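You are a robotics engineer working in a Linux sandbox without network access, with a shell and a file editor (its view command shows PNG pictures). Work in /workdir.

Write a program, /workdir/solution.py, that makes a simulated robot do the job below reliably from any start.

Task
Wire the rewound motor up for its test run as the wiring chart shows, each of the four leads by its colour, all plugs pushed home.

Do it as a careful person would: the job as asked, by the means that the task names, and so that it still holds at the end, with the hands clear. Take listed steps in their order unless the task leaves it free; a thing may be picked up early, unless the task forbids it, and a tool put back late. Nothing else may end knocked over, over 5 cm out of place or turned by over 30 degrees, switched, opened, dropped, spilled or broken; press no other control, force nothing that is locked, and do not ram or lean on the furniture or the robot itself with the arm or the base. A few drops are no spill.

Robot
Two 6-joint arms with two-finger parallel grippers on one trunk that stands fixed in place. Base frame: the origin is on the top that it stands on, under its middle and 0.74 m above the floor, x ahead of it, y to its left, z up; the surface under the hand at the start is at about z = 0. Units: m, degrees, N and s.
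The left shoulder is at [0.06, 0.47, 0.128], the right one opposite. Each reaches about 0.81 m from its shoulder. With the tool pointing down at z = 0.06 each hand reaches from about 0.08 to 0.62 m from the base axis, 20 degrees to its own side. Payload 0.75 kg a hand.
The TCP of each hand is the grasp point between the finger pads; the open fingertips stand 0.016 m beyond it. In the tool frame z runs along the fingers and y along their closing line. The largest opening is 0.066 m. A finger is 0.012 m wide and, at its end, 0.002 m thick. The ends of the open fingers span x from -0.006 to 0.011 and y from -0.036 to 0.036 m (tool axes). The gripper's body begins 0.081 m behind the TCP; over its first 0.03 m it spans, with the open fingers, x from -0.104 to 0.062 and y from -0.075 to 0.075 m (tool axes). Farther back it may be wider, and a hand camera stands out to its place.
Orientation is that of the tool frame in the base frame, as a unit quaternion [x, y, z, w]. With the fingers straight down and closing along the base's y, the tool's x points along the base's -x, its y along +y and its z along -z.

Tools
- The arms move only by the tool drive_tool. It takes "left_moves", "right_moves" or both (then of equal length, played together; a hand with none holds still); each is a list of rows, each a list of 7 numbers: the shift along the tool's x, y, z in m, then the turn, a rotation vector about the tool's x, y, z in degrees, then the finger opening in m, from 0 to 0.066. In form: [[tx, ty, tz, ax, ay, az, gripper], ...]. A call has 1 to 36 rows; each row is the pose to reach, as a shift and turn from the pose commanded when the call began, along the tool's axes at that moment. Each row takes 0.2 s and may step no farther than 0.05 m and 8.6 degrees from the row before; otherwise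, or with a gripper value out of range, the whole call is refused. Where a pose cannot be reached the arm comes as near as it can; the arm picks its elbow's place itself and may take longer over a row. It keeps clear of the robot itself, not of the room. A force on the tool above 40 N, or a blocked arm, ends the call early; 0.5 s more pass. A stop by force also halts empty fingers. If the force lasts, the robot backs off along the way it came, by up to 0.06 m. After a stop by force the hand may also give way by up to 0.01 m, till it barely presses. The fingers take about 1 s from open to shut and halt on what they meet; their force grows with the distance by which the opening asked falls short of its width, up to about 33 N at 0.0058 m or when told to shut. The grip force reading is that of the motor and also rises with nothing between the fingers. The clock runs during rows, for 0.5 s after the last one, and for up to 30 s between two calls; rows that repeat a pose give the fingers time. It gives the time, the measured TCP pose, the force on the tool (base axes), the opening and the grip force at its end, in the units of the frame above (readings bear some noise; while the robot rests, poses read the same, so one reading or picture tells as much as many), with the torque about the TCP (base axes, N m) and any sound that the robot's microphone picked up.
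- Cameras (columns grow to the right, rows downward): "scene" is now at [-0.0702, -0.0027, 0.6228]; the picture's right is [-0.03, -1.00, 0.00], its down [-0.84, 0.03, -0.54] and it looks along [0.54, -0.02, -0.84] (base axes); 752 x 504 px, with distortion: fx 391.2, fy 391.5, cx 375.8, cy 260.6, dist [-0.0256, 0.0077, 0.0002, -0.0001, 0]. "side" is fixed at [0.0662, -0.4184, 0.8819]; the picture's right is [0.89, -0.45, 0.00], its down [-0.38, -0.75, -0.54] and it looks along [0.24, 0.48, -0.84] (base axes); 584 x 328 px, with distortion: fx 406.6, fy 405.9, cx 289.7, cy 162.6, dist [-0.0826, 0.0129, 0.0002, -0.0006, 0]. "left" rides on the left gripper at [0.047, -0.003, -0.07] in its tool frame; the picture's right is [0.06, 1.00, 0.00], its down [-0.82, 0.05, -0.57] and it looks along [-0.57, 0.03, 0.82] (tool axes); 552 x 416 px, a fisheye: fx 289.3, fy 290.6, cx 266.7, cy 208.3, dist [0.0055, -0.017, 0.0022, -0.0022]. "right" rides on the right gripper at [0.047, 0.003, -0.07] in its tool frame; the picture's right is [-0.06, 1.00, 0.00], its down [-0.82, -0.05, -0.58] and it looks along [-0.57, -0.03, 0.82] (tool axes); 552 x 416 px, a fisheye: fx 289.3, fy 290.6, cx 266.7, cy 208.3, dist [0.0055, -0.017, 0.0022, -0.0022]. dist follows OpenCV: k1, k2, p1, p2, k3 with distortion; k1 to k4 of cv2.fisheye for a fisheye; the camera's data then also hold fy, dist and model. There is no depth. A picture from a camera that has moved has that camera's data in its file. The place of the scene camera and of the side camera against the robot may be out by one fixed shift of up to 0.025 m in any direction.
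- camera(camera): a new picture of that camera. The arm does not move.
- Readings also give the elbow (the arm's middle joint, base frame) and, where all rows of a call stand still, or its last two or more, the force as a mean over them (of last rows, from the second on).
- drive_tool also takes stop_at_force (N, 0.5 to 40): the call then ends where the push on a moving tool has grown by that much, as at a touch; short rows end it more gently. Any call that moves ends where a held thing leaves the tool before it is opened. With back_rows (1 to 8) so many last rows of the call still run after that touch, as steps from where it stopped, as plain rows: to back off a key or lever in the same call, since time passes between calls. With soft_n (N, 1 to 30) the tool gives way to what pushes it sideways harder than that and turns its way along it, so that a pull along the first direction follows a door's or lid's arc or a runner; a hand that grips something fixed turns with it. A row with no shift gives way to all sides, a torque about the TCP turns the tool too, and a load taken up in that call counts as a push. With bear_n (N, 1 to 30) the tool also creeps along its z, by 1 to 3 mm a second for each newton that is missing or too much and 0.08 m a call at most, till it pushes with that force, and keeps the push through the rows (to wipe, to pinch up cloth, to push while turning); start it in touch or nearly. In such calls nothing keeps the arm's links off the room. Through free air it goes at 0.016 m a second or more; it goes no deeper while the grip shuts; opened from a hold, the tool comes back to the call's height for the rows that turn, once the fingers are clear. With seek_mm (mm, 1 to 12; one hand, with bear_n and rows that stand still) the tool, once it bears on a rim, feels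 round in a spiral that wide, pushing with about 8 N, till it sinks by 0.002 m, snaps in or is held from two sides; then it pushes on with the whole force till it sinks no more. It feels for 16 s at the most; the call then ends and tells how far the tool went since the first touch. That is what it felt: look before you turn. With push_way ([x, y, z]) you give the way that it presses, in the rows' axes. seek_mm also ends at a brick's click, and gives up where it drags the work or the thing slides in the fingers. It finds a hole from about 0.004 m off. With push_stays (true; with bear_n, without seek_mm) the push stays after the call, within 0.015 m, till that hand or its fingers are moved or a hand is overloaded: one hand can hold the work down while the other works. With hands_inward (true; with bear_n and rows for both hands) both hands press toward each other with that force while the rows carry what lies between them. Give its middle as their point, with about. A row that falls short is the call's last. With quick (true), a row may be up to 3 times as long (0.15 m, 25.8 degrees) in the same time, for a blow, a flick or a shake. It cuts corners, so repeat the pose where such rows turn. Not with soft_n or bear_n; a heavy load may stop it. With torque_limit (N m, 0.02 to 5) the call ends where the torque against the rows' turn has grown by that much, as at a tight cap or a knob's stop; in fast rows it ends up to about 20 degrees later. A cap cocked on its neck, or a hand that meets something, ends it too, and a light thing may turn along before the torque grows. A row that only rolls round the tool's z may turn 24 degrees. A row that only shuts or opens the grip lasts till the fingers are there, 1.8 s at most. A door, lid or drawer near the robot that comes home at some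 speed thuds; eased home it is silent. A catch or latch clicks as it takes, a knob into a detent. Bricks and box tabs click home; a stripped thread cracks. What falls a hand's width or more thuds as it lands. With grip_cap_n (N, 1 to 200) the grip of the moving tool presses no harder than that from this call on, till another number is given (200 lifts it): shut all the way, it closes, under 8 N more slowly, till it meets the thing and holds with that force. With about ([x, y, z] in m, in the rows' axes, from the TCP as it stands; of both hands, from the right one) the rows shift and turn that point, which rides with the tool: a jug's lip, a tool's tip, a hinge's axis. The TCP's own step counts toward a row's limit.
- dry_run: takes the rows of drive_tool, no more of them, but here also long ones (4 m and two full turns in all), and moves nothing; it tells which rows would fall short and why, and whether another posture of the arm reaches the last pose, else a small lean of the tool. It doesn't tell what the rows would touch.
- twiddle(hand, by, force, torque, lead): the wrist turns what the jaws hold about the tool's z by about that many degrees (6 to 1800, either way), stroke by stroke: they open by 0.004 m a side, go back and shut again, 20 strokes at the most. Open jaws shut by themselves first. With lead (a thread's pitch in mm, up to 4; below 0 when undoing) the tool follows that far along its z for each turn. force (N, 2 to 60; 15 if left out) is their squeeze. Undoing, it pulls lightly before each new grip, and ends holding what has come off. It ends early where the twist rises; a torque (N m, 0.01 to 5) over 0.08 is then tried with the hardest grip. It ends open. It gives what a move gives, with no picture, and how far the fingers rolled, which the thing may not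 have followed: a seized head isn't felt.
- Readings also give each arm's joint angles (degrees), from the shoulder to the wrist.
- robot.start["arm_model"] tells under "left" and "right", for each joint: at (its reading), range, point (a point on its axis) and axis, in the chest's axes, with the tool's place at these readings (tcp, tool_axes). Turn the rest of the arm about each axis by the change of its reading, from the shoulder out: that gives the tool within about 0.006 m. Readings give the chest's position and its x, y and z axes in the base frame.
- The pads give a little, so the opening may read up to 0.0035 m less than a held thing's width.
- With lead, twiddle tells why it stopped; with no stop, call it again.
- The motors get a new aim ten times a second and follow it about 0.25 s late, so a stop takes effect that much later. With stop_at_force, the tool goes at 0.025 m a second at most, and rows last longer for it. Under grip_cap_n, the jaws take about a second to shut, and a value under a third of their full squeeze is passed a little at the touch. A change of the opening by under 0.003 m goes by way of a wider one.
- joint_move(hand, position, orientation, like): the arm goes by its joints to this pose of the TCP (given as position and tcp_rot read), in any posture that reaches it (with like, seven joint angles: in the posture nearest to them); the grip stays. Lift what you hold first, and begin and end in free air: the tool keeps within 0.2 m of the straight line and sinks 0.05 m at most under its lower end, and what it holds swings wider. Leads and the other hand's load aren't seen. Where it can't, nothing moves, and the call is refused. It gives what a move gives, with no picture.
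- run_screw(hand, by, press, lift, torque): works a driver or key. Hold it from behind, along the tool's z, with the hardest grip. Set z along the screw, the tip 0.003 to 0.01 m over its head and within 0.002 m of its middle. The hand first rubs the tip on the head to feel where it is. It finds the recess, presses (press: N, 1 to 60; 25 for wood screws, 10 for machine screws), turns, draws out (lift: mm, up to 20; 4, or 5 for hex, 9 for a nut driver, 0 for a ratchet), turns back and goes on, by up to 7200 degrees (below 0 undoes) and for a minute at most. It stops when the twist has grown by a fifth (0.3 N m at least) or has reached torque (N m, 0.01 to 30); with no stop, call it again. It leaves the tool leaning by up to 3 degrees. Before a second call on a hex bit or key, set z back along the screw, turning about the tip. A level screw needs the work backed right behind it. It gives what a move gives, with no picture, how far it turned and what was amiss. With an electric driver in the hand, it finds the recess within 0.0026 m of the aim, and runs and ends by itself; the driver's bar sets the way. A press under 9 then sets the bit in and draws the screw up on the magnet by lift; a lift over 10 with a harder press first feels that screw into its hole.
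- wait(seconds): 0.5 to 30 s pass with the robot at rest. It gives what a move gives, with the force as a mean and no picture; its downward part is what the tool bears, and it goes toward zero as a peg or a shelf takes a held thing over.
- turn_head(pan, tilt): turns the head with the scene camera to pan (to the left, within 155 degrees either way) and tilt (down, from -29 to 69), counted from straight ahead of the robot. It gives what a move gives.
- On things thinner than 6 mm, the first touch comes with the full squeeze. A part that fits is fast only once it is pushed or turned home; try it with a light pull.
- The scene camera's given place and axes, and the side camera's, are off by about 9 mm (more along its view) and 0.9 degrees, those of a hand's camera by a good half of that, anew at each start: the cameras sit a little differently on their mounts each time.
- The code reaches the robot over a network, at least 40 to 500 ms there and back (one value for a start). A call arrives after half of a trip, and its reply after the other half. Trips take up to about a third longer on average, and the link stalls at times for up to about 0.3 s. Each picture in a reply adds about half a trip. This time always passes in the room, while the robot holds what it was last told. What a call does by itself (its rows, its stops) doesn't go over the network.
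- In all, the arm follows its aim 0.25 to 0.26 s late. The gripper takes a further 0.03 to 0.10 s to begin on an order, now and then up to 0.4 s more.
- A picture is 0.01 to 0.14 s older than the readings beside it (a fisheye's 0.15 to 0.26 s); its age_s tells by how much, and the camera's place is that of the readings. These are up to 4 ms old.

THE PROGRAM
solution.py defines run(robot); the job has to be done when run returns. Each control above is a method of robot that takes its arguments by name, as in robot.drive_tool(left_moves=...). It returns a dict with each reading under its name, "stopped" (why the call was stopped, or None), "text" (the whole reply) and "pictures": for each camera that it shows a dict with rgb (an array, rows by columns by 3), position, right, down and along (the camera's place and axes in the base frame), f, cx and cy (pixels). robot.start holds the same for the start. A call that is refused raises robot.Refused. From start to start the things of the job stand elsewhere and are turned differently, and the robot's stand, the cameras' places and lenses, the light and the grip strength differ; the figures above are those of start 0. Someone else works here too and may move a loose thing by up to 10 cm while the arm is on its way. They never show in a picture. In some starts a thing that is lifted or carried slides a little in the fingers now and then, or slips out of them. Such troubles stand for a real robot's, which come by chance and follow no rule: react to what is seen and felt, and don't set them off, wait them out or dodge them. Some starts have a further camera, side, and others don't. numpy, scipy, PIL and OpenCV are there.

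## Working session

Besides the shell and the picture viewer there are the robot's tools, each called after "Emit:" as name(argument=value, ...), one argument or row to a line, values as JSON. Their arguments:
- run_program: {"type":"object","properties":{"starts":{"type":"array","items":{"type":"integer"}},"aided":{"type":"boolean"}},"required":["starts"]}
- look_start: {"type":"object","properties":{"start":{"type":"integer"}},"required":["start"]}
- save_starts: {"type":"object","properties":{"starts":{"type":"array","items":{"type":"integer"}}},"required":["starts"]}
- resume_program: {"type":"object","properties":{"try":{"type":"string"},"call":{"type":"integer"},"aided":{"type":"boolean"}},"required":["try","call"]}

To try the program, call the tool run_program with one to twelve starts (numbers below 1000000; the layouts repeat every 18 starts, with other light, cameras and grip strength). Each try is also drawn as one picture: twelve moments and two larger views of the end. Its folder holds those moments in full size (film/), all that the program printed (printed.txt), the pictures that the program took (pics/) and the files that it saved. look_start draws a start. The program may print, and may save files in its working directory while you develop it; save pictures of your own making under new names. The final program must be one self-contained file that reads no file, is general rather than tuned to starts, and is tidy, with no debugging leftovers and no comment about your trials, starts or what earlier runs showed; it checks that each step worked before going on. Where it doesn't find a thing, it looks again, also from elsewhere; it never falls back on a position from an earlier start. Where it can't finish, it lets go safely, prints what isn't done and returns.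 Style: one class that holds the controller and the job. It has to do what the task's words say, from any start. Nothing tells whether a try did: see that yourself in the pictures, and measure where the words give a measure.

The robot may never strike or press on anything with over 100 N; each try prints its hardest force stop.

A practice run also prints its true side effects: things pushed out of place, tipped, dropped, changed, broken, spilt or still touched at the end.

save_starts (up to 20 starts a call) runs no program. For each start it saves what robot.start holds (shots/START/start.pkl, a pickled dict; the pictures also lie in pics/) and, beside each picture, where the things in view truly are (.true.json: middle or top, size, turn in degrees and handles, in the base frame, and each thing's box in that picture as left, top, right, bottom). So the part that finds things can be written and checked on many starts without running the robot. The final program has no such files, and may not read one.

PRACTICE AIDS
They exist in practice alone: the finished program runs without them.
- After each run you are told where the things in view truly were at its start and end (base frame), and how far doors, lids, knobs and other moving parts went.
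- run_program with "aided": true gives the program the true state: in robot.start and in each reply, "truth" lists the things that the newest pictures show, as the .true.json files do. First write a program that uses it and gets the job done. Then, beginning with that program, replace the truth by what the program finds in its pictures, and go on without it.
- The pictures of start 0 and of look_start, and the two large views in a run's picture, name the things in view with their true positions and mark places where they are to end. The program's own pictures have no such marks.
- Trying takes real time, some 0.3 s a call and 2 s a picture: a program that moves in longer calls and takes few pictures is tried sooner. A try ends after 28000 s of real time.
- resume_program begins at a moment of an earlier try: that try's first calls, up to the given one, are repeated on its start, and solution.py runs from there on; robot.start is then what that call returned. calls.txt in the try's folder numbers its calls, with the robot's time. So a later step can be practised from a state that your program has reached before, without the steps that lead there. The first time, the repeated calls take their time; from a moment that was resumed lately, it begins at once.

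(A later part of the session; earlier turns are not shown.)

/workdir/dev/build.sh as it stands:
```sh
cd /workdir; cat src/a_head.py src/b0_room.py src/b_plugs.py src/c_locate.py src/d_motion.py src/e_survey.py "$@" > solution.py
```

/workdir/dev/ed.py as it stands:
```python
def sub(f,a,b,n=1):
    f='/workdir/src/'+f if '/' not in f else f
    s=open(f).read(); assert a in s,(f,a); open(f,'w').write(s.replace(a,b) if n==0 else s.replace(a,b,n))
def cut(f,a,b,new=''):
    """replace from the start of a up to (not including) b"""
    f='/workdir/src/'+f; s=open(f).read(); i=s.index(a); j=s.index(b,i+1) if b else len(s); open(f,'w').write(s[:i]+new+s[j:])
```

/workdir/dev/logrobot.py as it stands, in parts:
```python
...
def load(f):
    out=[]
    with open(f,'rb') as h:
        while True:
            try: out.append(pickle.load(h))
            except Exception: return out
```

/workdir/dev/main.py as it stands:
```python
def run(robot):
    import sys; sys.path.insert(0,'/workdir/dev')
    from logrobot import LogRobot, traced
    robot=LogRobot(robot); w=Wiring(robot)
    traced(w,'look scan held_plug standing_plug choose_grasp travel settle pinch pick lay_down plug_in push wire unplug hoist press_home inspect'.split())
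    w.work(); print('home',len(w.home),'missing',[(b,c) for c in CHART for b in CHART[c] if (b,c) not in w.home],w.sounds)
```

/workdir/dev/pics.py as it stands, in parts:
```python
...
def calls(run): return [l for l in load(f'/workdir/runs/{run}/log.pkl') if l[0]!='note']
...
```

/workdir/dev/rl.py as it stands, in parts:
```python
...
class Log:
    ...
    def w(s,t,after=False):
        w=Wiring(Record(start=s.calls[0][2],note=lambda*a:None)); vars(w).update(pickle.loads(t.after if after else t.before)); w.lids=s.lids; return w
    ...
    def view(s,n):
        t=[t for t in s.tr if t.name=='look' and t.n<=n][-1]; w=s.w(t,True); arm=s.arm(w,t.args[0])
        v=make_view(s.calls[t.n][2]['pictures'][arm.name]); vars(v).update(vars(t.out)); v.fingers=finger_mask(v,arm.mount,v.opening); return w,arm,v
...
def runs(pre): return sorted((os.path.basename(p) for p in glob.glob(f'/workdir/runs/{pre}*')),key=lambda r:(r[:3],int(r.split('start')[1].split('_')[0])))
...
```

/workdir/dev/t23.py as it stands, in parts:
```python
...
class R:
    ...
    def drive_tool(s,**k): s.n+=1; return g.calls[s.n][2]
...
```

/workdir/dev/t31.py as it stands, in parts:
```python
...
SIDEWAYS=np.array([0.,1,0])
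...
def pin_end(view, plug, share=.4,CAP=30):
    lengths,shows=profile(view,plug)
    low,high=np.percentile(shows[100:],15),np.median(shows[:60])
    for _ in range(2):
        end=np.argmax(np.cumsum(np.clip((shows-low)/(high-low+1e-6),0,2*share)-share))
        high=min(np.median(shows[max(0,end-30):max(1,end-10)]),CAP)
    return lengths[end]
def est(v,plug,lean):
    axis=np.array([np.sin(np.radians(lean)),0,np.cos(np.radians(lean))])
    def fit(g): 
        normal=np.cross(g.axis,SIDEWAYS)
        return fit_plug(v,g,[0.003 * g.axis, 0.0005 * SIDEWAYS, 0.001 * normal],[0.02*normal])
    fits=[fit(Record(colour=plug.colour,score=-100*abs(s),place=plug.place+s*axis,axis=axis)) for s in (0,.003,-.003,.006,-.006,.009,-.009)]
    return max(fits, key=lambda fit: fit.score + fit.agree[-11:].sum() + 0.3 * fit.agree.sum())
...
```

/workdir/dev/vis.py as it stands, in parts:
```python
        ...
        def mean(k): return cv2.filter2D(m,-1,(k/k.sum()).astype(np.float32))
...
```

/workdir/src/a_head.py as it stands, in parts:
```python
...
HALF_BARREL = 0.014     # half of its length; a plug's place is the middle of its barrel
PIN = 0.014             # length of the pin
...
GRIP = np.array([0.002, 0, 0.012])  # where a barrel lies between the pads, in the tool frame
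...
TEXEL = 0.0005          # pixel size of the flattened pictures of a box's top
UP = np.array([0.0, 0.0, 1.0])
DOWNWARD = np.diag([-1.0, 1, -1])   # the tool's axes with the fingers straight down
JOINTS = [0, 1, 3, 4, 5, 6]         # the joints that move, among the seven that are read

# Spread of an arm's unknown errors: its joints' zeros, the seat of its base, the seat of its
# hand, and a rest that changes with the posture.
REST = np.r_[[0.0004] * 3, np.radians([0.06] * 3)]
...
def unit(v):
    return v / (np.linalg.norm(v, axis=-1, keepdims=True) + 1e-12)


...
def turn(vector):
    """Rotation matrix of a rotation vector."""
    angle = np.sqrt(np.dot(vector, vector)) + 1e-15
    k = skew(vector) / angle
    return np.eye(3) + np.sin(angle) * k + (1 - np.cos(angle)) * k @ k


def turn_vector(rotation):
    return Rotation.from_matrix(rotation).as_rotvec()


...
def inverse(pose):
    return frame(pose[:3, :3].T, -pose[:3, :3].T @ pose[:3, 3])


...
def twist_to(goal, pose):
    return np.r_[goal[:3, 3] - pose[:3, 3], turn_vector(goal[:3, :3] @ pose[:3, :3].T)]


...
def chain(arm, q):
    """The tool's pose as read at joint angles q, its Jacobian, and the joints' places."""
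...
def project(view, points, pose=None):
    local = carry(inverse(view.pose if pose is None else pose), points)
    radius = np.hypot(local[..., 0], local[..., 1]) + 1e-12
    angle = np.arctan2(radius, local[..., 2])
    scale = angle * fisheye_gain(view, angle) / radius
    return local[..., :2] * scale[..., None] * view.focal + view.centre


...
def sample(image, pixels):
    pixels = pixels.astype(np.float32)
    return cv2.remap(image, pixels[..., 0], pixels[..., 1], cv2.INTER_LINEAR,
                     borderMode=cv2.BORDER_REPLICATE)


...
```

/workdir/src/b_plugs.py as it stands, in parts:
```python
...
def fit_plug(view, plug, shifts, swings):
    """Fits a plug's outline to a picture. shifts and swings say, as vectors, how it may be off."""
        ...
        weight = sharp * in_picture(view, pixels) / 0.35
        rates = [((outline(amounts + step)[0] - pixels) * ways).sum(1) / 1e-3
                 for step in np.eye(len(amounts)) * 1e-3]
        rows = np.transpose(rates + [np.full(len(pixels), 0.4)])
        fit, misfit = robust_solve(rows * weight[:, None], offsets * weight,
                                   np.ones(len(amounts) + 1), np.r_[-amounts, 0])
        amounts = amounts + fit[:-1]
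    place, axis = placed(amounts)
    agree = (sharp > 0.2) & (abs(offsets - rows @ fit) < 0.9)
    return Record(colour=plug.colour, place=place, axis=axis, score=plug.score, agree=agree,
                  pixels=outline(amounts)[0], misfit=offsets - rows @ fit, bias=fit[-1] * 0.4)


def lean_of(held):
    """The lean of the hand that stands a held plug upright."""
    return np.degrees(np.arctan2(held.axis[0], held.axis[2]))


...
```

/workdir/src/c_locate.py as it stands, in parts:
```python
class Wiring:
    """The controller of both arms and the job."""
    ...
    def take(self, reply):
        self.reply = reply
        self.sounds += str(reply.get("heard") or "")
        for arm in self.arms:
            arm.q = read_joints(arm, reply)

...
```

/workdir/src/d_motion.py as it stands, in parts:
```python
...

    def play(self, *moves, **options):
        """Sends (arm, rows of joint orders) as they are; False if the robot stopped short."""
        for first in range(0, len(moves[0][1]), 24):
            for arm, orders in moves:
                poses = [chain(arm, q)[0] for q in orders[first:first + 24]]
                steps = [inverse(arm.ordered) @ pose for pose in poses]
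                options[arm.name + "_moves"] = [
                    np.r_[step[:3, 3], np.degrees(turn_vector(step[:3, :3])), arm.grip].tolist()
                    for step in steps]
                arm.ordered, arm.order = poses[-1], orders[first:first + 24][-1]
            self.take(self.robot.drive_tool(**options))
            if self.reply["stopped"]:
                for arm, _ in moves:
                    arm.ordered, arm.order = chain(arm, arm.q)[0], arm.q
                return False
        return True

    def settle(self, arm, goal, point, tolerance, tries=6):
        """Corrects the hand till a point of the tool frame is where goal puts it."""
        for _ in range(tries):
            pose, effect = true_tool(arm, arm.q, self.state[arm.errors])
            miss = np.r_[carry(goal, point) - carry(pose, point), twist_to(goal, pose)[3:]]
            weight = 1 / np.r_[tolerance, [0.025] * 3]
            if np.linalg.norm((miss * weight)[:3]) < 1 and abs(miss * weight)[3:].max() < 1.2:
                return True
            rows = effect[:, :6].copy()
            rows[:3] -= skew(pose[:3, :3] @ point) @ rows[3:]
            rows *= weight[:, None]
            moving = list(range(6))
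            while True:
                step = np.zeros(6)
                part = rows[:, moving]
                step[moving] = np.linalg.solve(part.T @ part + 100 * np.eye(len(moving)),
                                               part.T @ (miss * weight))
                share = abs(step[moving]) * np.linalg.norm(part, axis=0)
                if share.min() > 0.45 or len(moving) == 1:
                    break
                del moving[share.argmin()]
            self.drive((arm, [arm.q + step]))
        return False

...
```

```bash
cd /workdir/dev; cat > t32.py <<'E'
from t31 import *
SW=np.arange(-24,14.1,1.5)
if len(sys.argv)>1:
  R=[]
  for k,r in enumerate(D):
    b=r.views[0]; v=Record(**{**vars(b.v),'pose':b.mount}); v.rgb=v.rgb.astype(np.float32)
    if (r.run,r.n)==('010_start19',262): r.true=83
    f0=est(v,r.prior,lean_of(r.prior)); rows=[]
    for s in SW:
        axis=turn(SIDEWAYS*np.radians(s))@f0.axis; normal=np.cross(axis,SIDEWAYS)
        f=fit_plug(v,Record(colour=f0.colour,score=0,place=f0.place,axis=axis),[0.003 * axis, 0.0005 * SIDEWAYS, 0.001 * normal],[0.02*normal])
        rows.append([pin_end(v,f),np.minimum(f.misfit[:-1]**2,1).sum(),f.agree[:-1].sum()])
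    R.append((f"{r.run[9:]}/{r.n}",lean_of(r.prior),r.true,np.array(rows)))
  pickle.dump(R,open('../v/sw.pkl','wb'))
R=pickle.load(open('../v/sw.pkl','rb'))
for wm in (0,.3,.6,1,2):
  for sp in (.0003,.0005):
    E=[];bad=''
    for name,p,t,rows in R:
        prior=.7/1.5*np.exp(-.5*((SW-1.2)/1.5)**2)+.3/10*np.exp(-.5*((SW+4)/10)**2)
        like=(np.exp(-.5*((rows[:,0]-.014)/sp)**2)+.003)*np.exp(-wm*rows[:,1])
        post=prior*like; l=p+post@SW/post.sum(); E.append(l-t)
        if abs(l-t)>3: bad+=f" {name}:{p:.0f},{l:.0f},{t:.0f}"
    print(wm,sp,np.percentile(E,[5,25,50,75,95]),bad)
E
python3 t32.py 1
```

```text
0 0.0003 [-1.6 -0.7  0.1  1.1  6.4]  0/86:63,54,49 0/219:54,47,44 0/334:86,85,75 16/62:86,86,77 16/328:55,61,47 19/262:75,76,83 22/89:87,86,68 22/205:63,48,44 22/306:92,95,90
0 0.0005 [-2.2 -0.6  0.3  1.2  5.6]  0/86:63,53,49 0/219:54,47,44 0/334:86,85,75 5/126:59,46,50 16/62:86,86,77 16/328:55,59,47 19/262:75,76,83 22/89:87,87,68 22/306:92,93,90
0.3 0.0003 [-1.8 -0.8 -0.2  0.8  4.1]  0/86:63,53,49 0/219:54,47,44 0/334:86,80,75 5/126:59,45,50 16/62:86,84,77 16/328:55,61,47 19/262:75,76,83 22/89:87,80,68
0.3 0.0005 [-2.5 -0.7  0.   0.8  4. ]  0/86:63,53,49 0/334:86,80,75 5/126:59,44,50 16/62:86,83,77 16/328:55,59,47 19/154:60,63,67 19/262:75,76,83 22/89:87,79,68
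0.6 0.0003 [-2.2 -0.9 -0.4  0.5  2.6]  0/86:63,52,49 0/219:54,47,44 5/126:59,44,50 16/328:55,60,47 19/262:75,76,83 22/89:87,73,68 22/306:92,87,90
0.6 0.0005 [-3.2 -1.  -0.2  0.5  2.3]  5/126:59,44,50 16/328:55,59,47 19/154:60,63,67 19/262:75,76,83 20/399:62,66,69 22/89:87,72,68 22/306:92,85,90
1 0.0003 [-4.3 -1.2 -0.4  0.3  2.1]  0/86:63,52,49 5/126:59,44,50 16/62:86,71,77 16/328:55,59,47 19/262:75,76,83 20/399:62,65,69 22/306:92,83,90
1 0.0005 [-4.3 -1.2 -0.5  0.5  1.8]  0/334:86,72,75 5/126:59,44,50 5/377:59,62,65 16/62:86,72,77 16/328:55,58,47 19/154:60,63,67 19/262:75,76,83 20/399:62,65,69 22/306:92,82,90
2 0.0003 [-5.5 -1.7 -0.8  0.2  2.3]  0/334:86,71,75 5/126:59,44,50 5/314:74,72,76 16/62:86,69,77 16/328:55,50,47 19/154:60,63,67 19/262:75,76,83 20/232:55,59,56 20/399:62,63,69 22/306:92,81,90
2 0.0005 [-4.9 -2.2 -1.   0.5  2. ]  0/219:54,47,44 0/306:59,57,60 0/334:86,71,75 5/126:59,44,50 5/314:74,72,76 5/377:59,62,65 5/412:53,53,56 16/62:86,70,77 16/153:58,58,62 16/328:55,54,47 19/154:60,62,67 19/262:75,76,83 20/399:62,64,69 20/423:58,57,60 22/306:92,81,90
```

```bash
cd /workdir/dev; python3 - <<'E'
from logrobot import load
for l in load('../runs/014_start22/log.pkl'):
    if l[0]=='note' and l[2][0]=='s': print(l[1],l[2][1])
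E
```

```text
3 == [0. 0.] [-0.2  0.2  1.5]
4 z0.0 F0.0 -> [-0.1 -0.6  0.1] g[-0.1 -0.5] Fa0.1 None 
5 z-0.6 F1.6 -> [-0.1 -0.  -1.2] g[-0.1 -0. ] Fa0.7 None 
6 z-1.9 F2.2 -> [ 0.1 -0.5 -2.6] g[ 0.1 -0.4] Fa1.2 None 
7 z-3.3 F2.7 -> [ 0.2 -0.2 -3.7] g[ 0.2 -0.2] Fa2.1 None 
8    truth [0.236, 0.211, 0.063] 1
13 == [-1.  0.] [-1.2 -1.8  2.8]
14 z0.0 F0.0 -> [-1.6  0.3  0.1] g[-0.6  0.2] Fa0.1 None 
15 z-0.6 F1.6 -> [-1.   0.2 -1.3] g[-0.1  0.1] Fa0.6 None 
16 z-2.0 F2.1 -> [-0.8  0.1 -1.6] g[ 0.1 -0. ] Fa2.7 None 
17 z-2.3 F4.2 -> [-0.3 -0.3 -2.6] g[ 0.6 -0.3] Fa3.8 None 
18    truth [0.235, 0.211, 0.064] 0
21 == [-2.  0.] [-1.7 -0.2  2.6]
22 z0.0 F0.0 -> [-2.  -0.5  0.1] g[ 0.1 -0.5] Fa0.2 None 
23 z-0.6 F1.7 -> [-1.9  0.3 -0.9] g[0.1 0.3] Fa1.3 None 
24 z-1.6 F2.8 -> [-1.5 -0.1 -1.5] g[ 0.4 -0.1] Fa2.8 None 
25 z-2.2 F4.3 -> [-0.9  0.1 -2.7] g[1. 0.] Fa3.7 None 
26    truth [0.235, 0.211, 0.064] 1
28 == [-3.  0.] [-3.   0.3  3.4]
29 z0.0 F0.0 -> [-2.6  0.1 -0.3] g[ 0.4 -0.1] Fa-0.4 None 
30 z-1.0 F1.1 -> [-2.4  0.2 -1.1] g[0.6 0.1] Fa0.8 None 
31 z-1.8 F2.3 -> [-1.8  0.2 -2. ] g[1.  0.2] Fa2.1 None 
32 z-2.7 F3.6 -> [-1.4  0.  -3.9] g[ 1.4 -0.1] Fa1.8 None 
33    truth [0.234, 0.211, 0.062] 2
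36 == [1. 0.] [1.2 0.3 1.3]
37 z0.0 F0.0 -> [ 0.9  0.5 -0.5] g[-0.1  0.4] Fa-0.7 None 
38 z-1.2 F0.8 -> [ 1.   0.3 -0.8] g[0.  0.4] Fa1.4 None 
39 z-1.5 F2.9 -> [ 1.4  0.1 -1.1] g[0.2 0.2] Fa3.4 None 
40 z-1.8 F4.9 -> [ 1.3  0.  -1.1] g[0.2 0.1] Fa6.0 None 
41    truth [0.237, 0.211, 0.065] 2
45 == [-1.  1.] [-1.   1.2  2.2]
46 z0.0 F0.0 -> [-1.3  0.1  0.2] g[-0.2 -0.8] Fa0.3 None 
47 z-0.5 F1.8 -> [-1.4  1.1 -1. ] g[-0.3  0. ] Fa1.1 None 
48 z-1.7 F2.6 -> [-1.4  0.6 -2. ] g[-0.3 -0.3] Fa2.0 None 
49 z-2.7 F3.5 -> [-1.2  0.3 -2.8] g[-0.2 -0.6] Fa3.5 None 
50    truth [0.234, 0.211, 0.064] 2
55 == [-1. -1.] [-0.8 -0.8  2.6]
56 z0.0 F0.0 -> [-1.3 -1.6  0.4] g[-0.3 -0.5] Fa0.6 None 
57 z-0.3 F2.1 -> [-1.4  0.1 -1.3] g[-0.4  1. ] Fa0.7 None 
58 z-2.0 F2.2 -> [-1.2 -0.2 -2.3] g[-0.2  0.8] Fa1.7 None 
59 z-3.0 F3.2 -> [-1.2 -0.3 -3.6] g[-0.2  0.8] Fa2.2 None 
60    truth [0.234, 0.211, 0.063] 2
64 == [-1.  0.] [-0.6  0.2  1.7]
65 z0.0 F0.0 -> [-0.  0. -1.] g[0.9 0.1] Fa-1.6 None 
66 z-1.7 F0.0 -> [ 0.1  0.4 -1.5] g[1.  0.6] Fa0.4 None 
67 z-2.2 F1.9 -> [ 0.3  0.5 -1.7] g[1.1 0.7] Fa2.6 None 
68 z-2.4 F4.1 -> [ 0.1  0.3 -2. ] g[0.9 0.5] Fa4.7 None 
69    truth [0.235, 0.211, 0.065] 2
70 z-2.7 F6.7 -> [-0.6 -0.3 -5.1] g[ 0.4 -0.3] Fa3.1 None 
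71 z-5.8 F5.1 -> [-0.6 -0.2 -7.3] g[ 0.5 -0.3] Fa2.9 None 
72 z-8.0 F4.9 -> [-0.4 -0.2 -8.8] g[ 0.7 -0.1] Fa3.7 None 
73    truth [0.235, 0.211, 0.058] 1
74 z-9.5 F5.7 -> [-0.5 -0.3 -9.8] g[ 0.5 -0.2] Fa5.2 None 
75 z-10.5 F7.2 -> [ -0.6  -0.3 -12.4] g[ 0.3 -0.2] Fa4.3 None 
76 z-13.1 F6.3 -> [ -0.5  -0.2 -13.5] g[ 0.4 -0.2] Fa5.6 None snap
77    truth [0.235, 0.211, 0.053] 0
78    truth [0.235, 0.211, 0.053] 0
```

```bash
cd /workdir; ls runs/010_start22 runs/010_start22/film; cat runs/010_*/printed.txt | cut -c1-300; python3 -c "
import cv2
a=cv2.imread('runs/010_start22/film.png'); b=cv2.imread('runs/010_start20/film.png'); print(a.shape)
import numpy as np
h=a.shape[0]; cv2.imwrite('v/a.png',np.vstack([a[int(h*.6):],b[int(h*.6):]]))"
```

```text
runs/010_start22:
calls.txt
film
film.png
log.pkl
pics
printed.txt
solution.py

runs/010_start22/film:
00_0s.png
01_24s.png
02_50s.png
03_88s.png
04_113s.png
05_145s.png
06_183s.png
07_238s.png
08_304s.png
09_376s.png
10_468s.png
11_574s.png
home 4 missing [('motor', 'red'), ('supply', 'black'), ('motor', 'black'), ('capacitor', 'yellow')] snapsnapsnapsnap
home 7 missing [('capacitor', 'yellow')] snapsnapsnapsnapsnapsnapsnap
home 6 missing [('motor', 'black'), ('capacitor', 'yellow')] snapsnapsnapsnapsnapsnap
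home 8 missing [] snapsnapsnapsnapsnapsnapsnapsnap
home 8 missing [] snapsnapsnapsnapsnapsnapsnapsnap
home 4 missing [('motor', 'red'), ('motor', 'black'), ('capacitor', 'yellow'), ('motor', 'blue')] snapsnapsnapsnap
(1000, 1280, 3)
```

View /workdir/v/a.png

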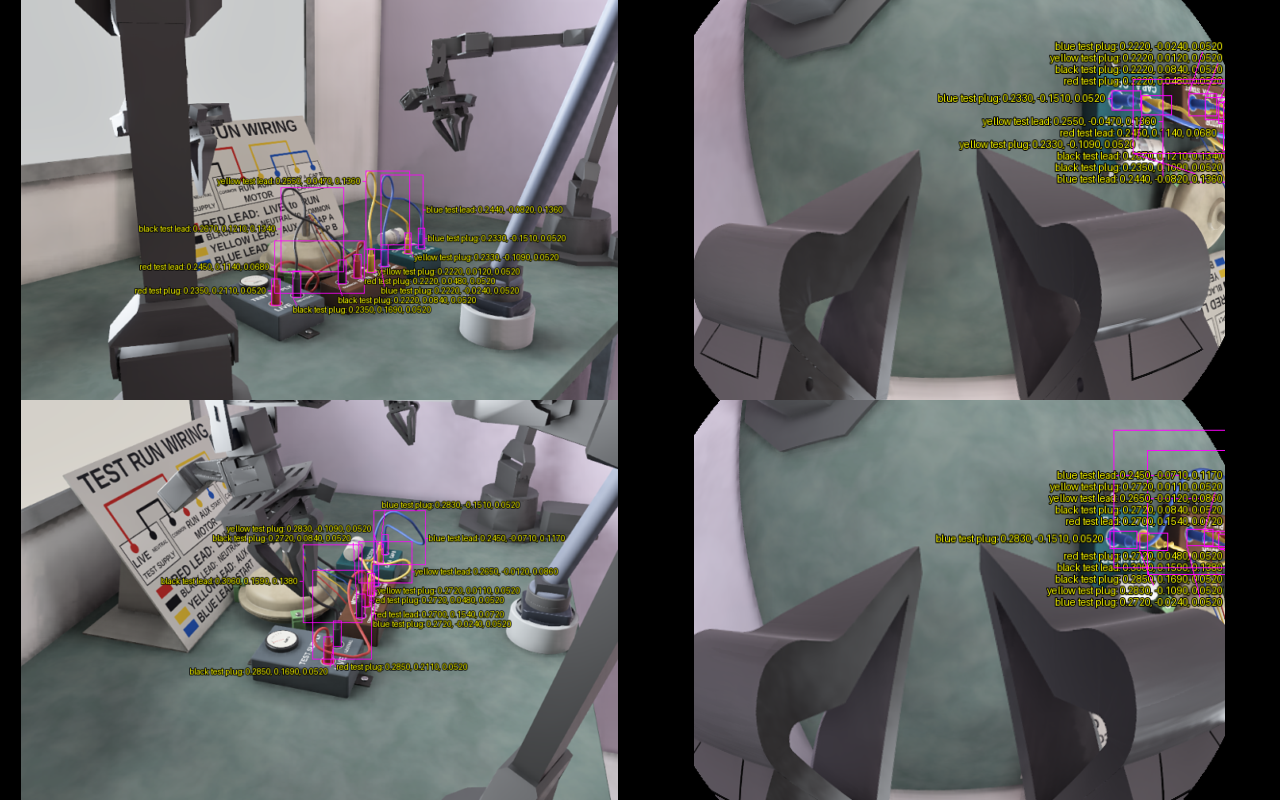

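```bash
cd /workdir/dev; python3 - <<'E'
from ed import *
sub('a_head.py','''UP = np.array([0.0, 0.0, 1.0])
''','''UP = np.array([0.0, 0.0, 1.0])
SIDEWAYS = np.array([0.0, 1.0, 0.0])    # the fingers' closing line, in the tool frame
''')
sub('a_head.py','''
# Spread of an arm's unknown''','''STIFFNESS = np.array([195, 210, 320, 75, 140, 17])  # of those joints, in N m a radian

# Spread of an arm's unknown''')
cut('b_plugs.py','    agree = (sharp > 0.2)',None,'''    misfit = offsets - rows @ fit
    return Record(colour=plug.colour, place=place, axis=axis, score=plug.score, misfit=misfit,
                  agree=(sharp > 0.2) & (abs(misfit) < 0.9))


def standing_plug(view, colour, socket):
    """How far short of home a picture shows the plug in the socket at that place, or None."""
    seat = socket + HALF_BARREL * UP
    guesses = [Record(colour=colour, place=seat + short * UP, axis=-UP, score=0)
               for short in (0, 0.003, 0.006, 0.009)]
    fits = [fit_plug(view, guess, np.diag([0.001, 0.001, 0.003]), np.eye(3)[:2] * 0.05)
            for guess in guesses]
    best = max(fits, key=lambda fit: fit.agree[:-1].mean() + fit.agree[-11:-1].mean())
    return best.place[2] - seat[2] if best.agree[:-1].mean() > 0.55 else None


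# ------------------------------------------------------------- a plug in the hand: tool frame

def lean_of(held):
    """The lean of the hand that stands a held plug upright."""
    return np.degrees(np.arctan2(held.axis[0], held.axis[2]))


def tip_of(held):
    return held.place + (HALF_BARREL + PIN) * held.axis


def slipped(held, slide=0.0, swing=0.0):
    """A held plug, slid along itself and swung by so many degrees between the pads."""
    return Record(colour=held.colour, place=held.place + slide * held.axis, score=-100 * abs(slide),
                  axis=turn(np.radians(swing) * SIDEWAYS) @ unit(held.axis * [1, 0, 1]))


def fit_held(view, held, sink):
    normal = np.cross(held.axis, SIDEWAYS)
    return fit_plug(view, held, [0.003 * held.axis, 0.0005 * SIDEWAYS, sink * normal],
                    [0.02 * normal])


def find_slide(view, held, sink):
    """The held plug where a picture shows that it has slid to, or None."""
    fits = [fit_held(view, slipped(held, slide), sink) for slide in np.linspace(-0.009, 0.009, 7)]
    best = max(fits, key=lambda fit: fit.score + fit.agree[-11:].sum() + 0.3 * fit.agree.sum())
    return best if best.agree[-11:].sum() >= 6 else None


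def pin_length(view, held):
    """How long a held plug's pin seems against the plain bench."""
    lengths = np.arange(0.004, 0.022, 0.0001)
    line = held.place + (HALF_BARREL + lengths)[:, None, None] * held.axis
    strip = sample(view.rgb, project(view, line + np.linspace(-SIDEWAYS, SIDEWAYS, 31) * 0.0045))
    ground = np.linspace(strip[:, :4].mean(1), strip[:, -4:].mean(1), 31, axis=1)
    shows = np.linalg.norm(strip - ground, axis=-1)[:, 8:-8].mean(1)
    low, high = np.percentile(shows[100:], 15), np.median(shows[:60])
    for _ in range(2):
        end = np.argmax(np.cumsum(np.clip((shows - low) / max(high - low, 1), 0, 0.8) - 0.4))
        high = min(np.median(shows[max(0, end - 30):max(1, end - 10)]), 30)
    return lengths[end]


def find_swing(view, held):
    """The held plug as it has swung, told by its outline and by how long its pin seems."""
    swings = np.arange(-24, 15, 1.5)
    odds = np.exp(-0.5 * ((swings - 1.2) / 1.5) ** 2) + np.exp(-0.5 * ((swings + 4) / 10) ** 2) / 15
    for i, swing in enumerate(swings):
        fit = fit_held(view, slipped(held, 0, swing), 0.001)
        odds[i] *= np.exp(-0.5 * ((pin_length(view, fit) - PIN) / 0.0004) ** 2) + 0.005
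        odds[i] *= np.exp(-0.6 * np.minimum(fit.misfit[:-1] ** 2, 1).sum())
    return fit_held(view, slipped(held, 0, odds @ swings / odds.sum()), 0.001)


def held_firmly(held):
    """Whether a plug lies deep enough between the pads, and so that it can be pushed home."""
    off = held.place - GRIP
    return (30 < lean_of(held) < 82 and abs(off @ held.axis - 0.002) < 0.007
            and off @ np.cross(held.axis, SIDEWAYS) < 0.0025)


''')
cut('d_motion.py','    def play(','    def settle(','''    def play(self, *moves):
        """Sends (arm, rows of joint orders) as they are; False if the robot stopped short."""
        for first in range(0, len(moves[0][1]), 24):
            part = [(arm, orders[first:first + 24]) for arm, orders in moves]
            rows = {}
            for arm, orders in part:
                steps = [inverse(chain(arm, arm.order)[0]) @ chain(arm, q)[0] for q in orders]
                rows[arm.name + "_moves"] = [
                    np.r_[step[:3, 3], np.degrees(turn_vector(step[:3, :3])), arm.grip].tolist()
                    for step in steps]
            try:
                self.take(self.robot.drive_tool(**rows))
            except self.robot.Refused:
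                return False
            for arm, orders in part:
                arm.order = arm.q if self.reply["stopped"] else orders[-1]
            if self.reply["stopped"]:
                return False
        return True

''')
E
grep -n "ordered\|arm.order\b" ../src/*.py; python3 - <<'E'
import sys; sys.path.insert(0,'/workdir/dev')
from rl import *
for r in runs('010'):
    g=Log(r); w=Wiring(Record(start=g.calls[0][2])); print([(twist_to(a.home,chain(a,a.q)[0])*1e3).round(2).tolist() for a in w.arms], set(str(c[2].get('stopped')) for c in g.calls), set(str(c[2].get('heard')) for c in g.calls))
print(g.calls[3][0],g.calls[3][2].keys())
E
```

```text
../src/a_head.py:177:        home=home, ordered=home, grip=OPEN, q=None, seen_at=None, balance=None,
../src/c_locate.py:10:            arm.order = arm.q
../src/d_motion.py:53:                steps = [inverse(chain(arm, arm.order)[0]) @ chain(arm, q)[0] for q in orders]
../src/d_motion.py:62:                arm.order = arm.q if self.reply["stopped"] else orders[-1]
../src/d_motion.py:93:        return self.play((arm, [arm.order]))
../src/f_job.py:214:        if self.play((arm, [arm.order] * 6), bear_n=force, seek_mm=seek, push_way=way.tolist()):
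../src/f_job.py:221:            arm.ordered = chain(arm, arm.q)[0]
[[-0.22, 0.13, -0.04, 0.57, 1.16, 0.37], [0.15, 0.04, -0.35, -0.38, 0.26, 0.34]] {'stopped in row 6 (right hand): it sank and bears again, or is held from two sides; the commanded pose is now the measured one', 'stopped in row 6 (left hand): it sank and bears again, or is held from two sides; the commanded pose is now the measured one', 'None', "stopped in row 2 (left hand): the force on the tool changed by as much as was asked; the commanded pose now lies on the row's line, as far along as the tool got"} {'snap', 'None'}
[[-0.1, 0.13, 0.1, 0.6, -0.22, -0.48], [0.24, 0.14, 0.05, 1.23, -0.41, 0.46]] {'None', 'stopped in row 6 (left hand): it sank and bears again, or is held from two sides; the commanded pose is now the measured one', "stopped in row 2 (left hand): the force on the tool changed by as much as was asked; the commanded pose now lies on the row's line, as far along as the tool got", 'stopped in row 6 (right hand): it sank and bears again, or is held from two sides; the commanded pose is now the measured one', "stopped in row 2 (right hand): the force on the tool changed by as much as was asked; the commanded pose now lies on the row's line, as far along as the tool got"} {'snap', 'None'}
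[[0.13, 0.05, 0.06, 0.15, -0.23, 0.89], [0.07, 0.08, 0.15, 0.04, -0.68, -0.15]] {"stopped in row 3 (right hand): the force on the tool changed by as much as was asked; the commanded pose now lies on the row's line, as far along as the tool got", 'None', 'stopped in row 6 (left hand): it sank and bears again, or is held from two sides; the commanded pose is now the measured one', "stopped in row 2 (left hand): the force on the tool changed by as much as was asked; the commanded pose now lies on the row's line, as far along as the tool got", 'stopped in row 6 (right hand): it sank and bears again, or is held from two sides; the commanded pose is now the measured one', "stopped in row 2 (right hand): the force on the tool changed by as much as was asked; the commanded pose now lies on the row's line, as far along as the tool got"} {'snap', 'None'}
[[0.04, 0.13, 0.05, -0.24, 0.21, 0.48], [-0.08, 0.1, 0.02, 0.29, 0.73, -0.17]] {'None', 'stopped in row 6 (left hand): it sank and bears again, or is held from two sides; the commanded pose is now the measured one', "stopped in row 2 (left hand): the force on the tool changed by as much as was asked; the commanded pose now lies on the row's line, as far along as the tool got", 'stopped in row 6 (right hand): it sank and bears again, or is held from two sides; the commanded pose is now the measured one', "stopped in row 4 (left hand): the force on the tool changed by as much as was asked; the commanded pose now lies on the row's line, as far along as the tool got"} {'snap', 'None'}
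[[0.12, 0.08, 0.16, 0.04, 0.15, 0.11], [0.03, 0.12, -0.06, -0.17, 0.14, 0.1]] {'None', 'stopped in row 6 (left hand): it sank and bears again, or is held from two sides; the commanded pose is now the measured one', "stopped in row 2 (left hand): the force on the tool changed by as much as was asked; the commanded pose now lies on the row's line, as far along as the tool got", 'stopped in row 6 (right hand): it sank and bears again, or is held from two sides; the commanded pose is now the measured one', "stopped in row 2 (right hand): the force on the tool changed by as much as was asked; the commanded pose now lies on the row's line, as far along as the tool got"} {'snap', 'None'}
[[0.08, -0.05, -0.09, -0.24, 0.36, 0.64], [0.22, -0.21, 0.04, -0.33, -0.12, -0.26]] {'None', 'stopped in row 6 (left hand): it sank and bears again, or is held from two sides; the commanded pose is now the measured one', "stopped in row 2 (left hand): the force on the tool changed by as much as was asked; the commanded pose now lies on the row's line, as far along as the tool got", 'stopped in row 6 (right hand): it sank and bears again, or is held from two sides; the commanded pose is now the measured one', "stopped in row 3 (left hand): the force on the tool changed by as much as was asked; the commanded pose now lies on the row's line, as far along as the tool got"} {'snap', 'None'}
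camera dict_keys(['stopped', 'text', 'taken', 'truth', 'pictures'])
```

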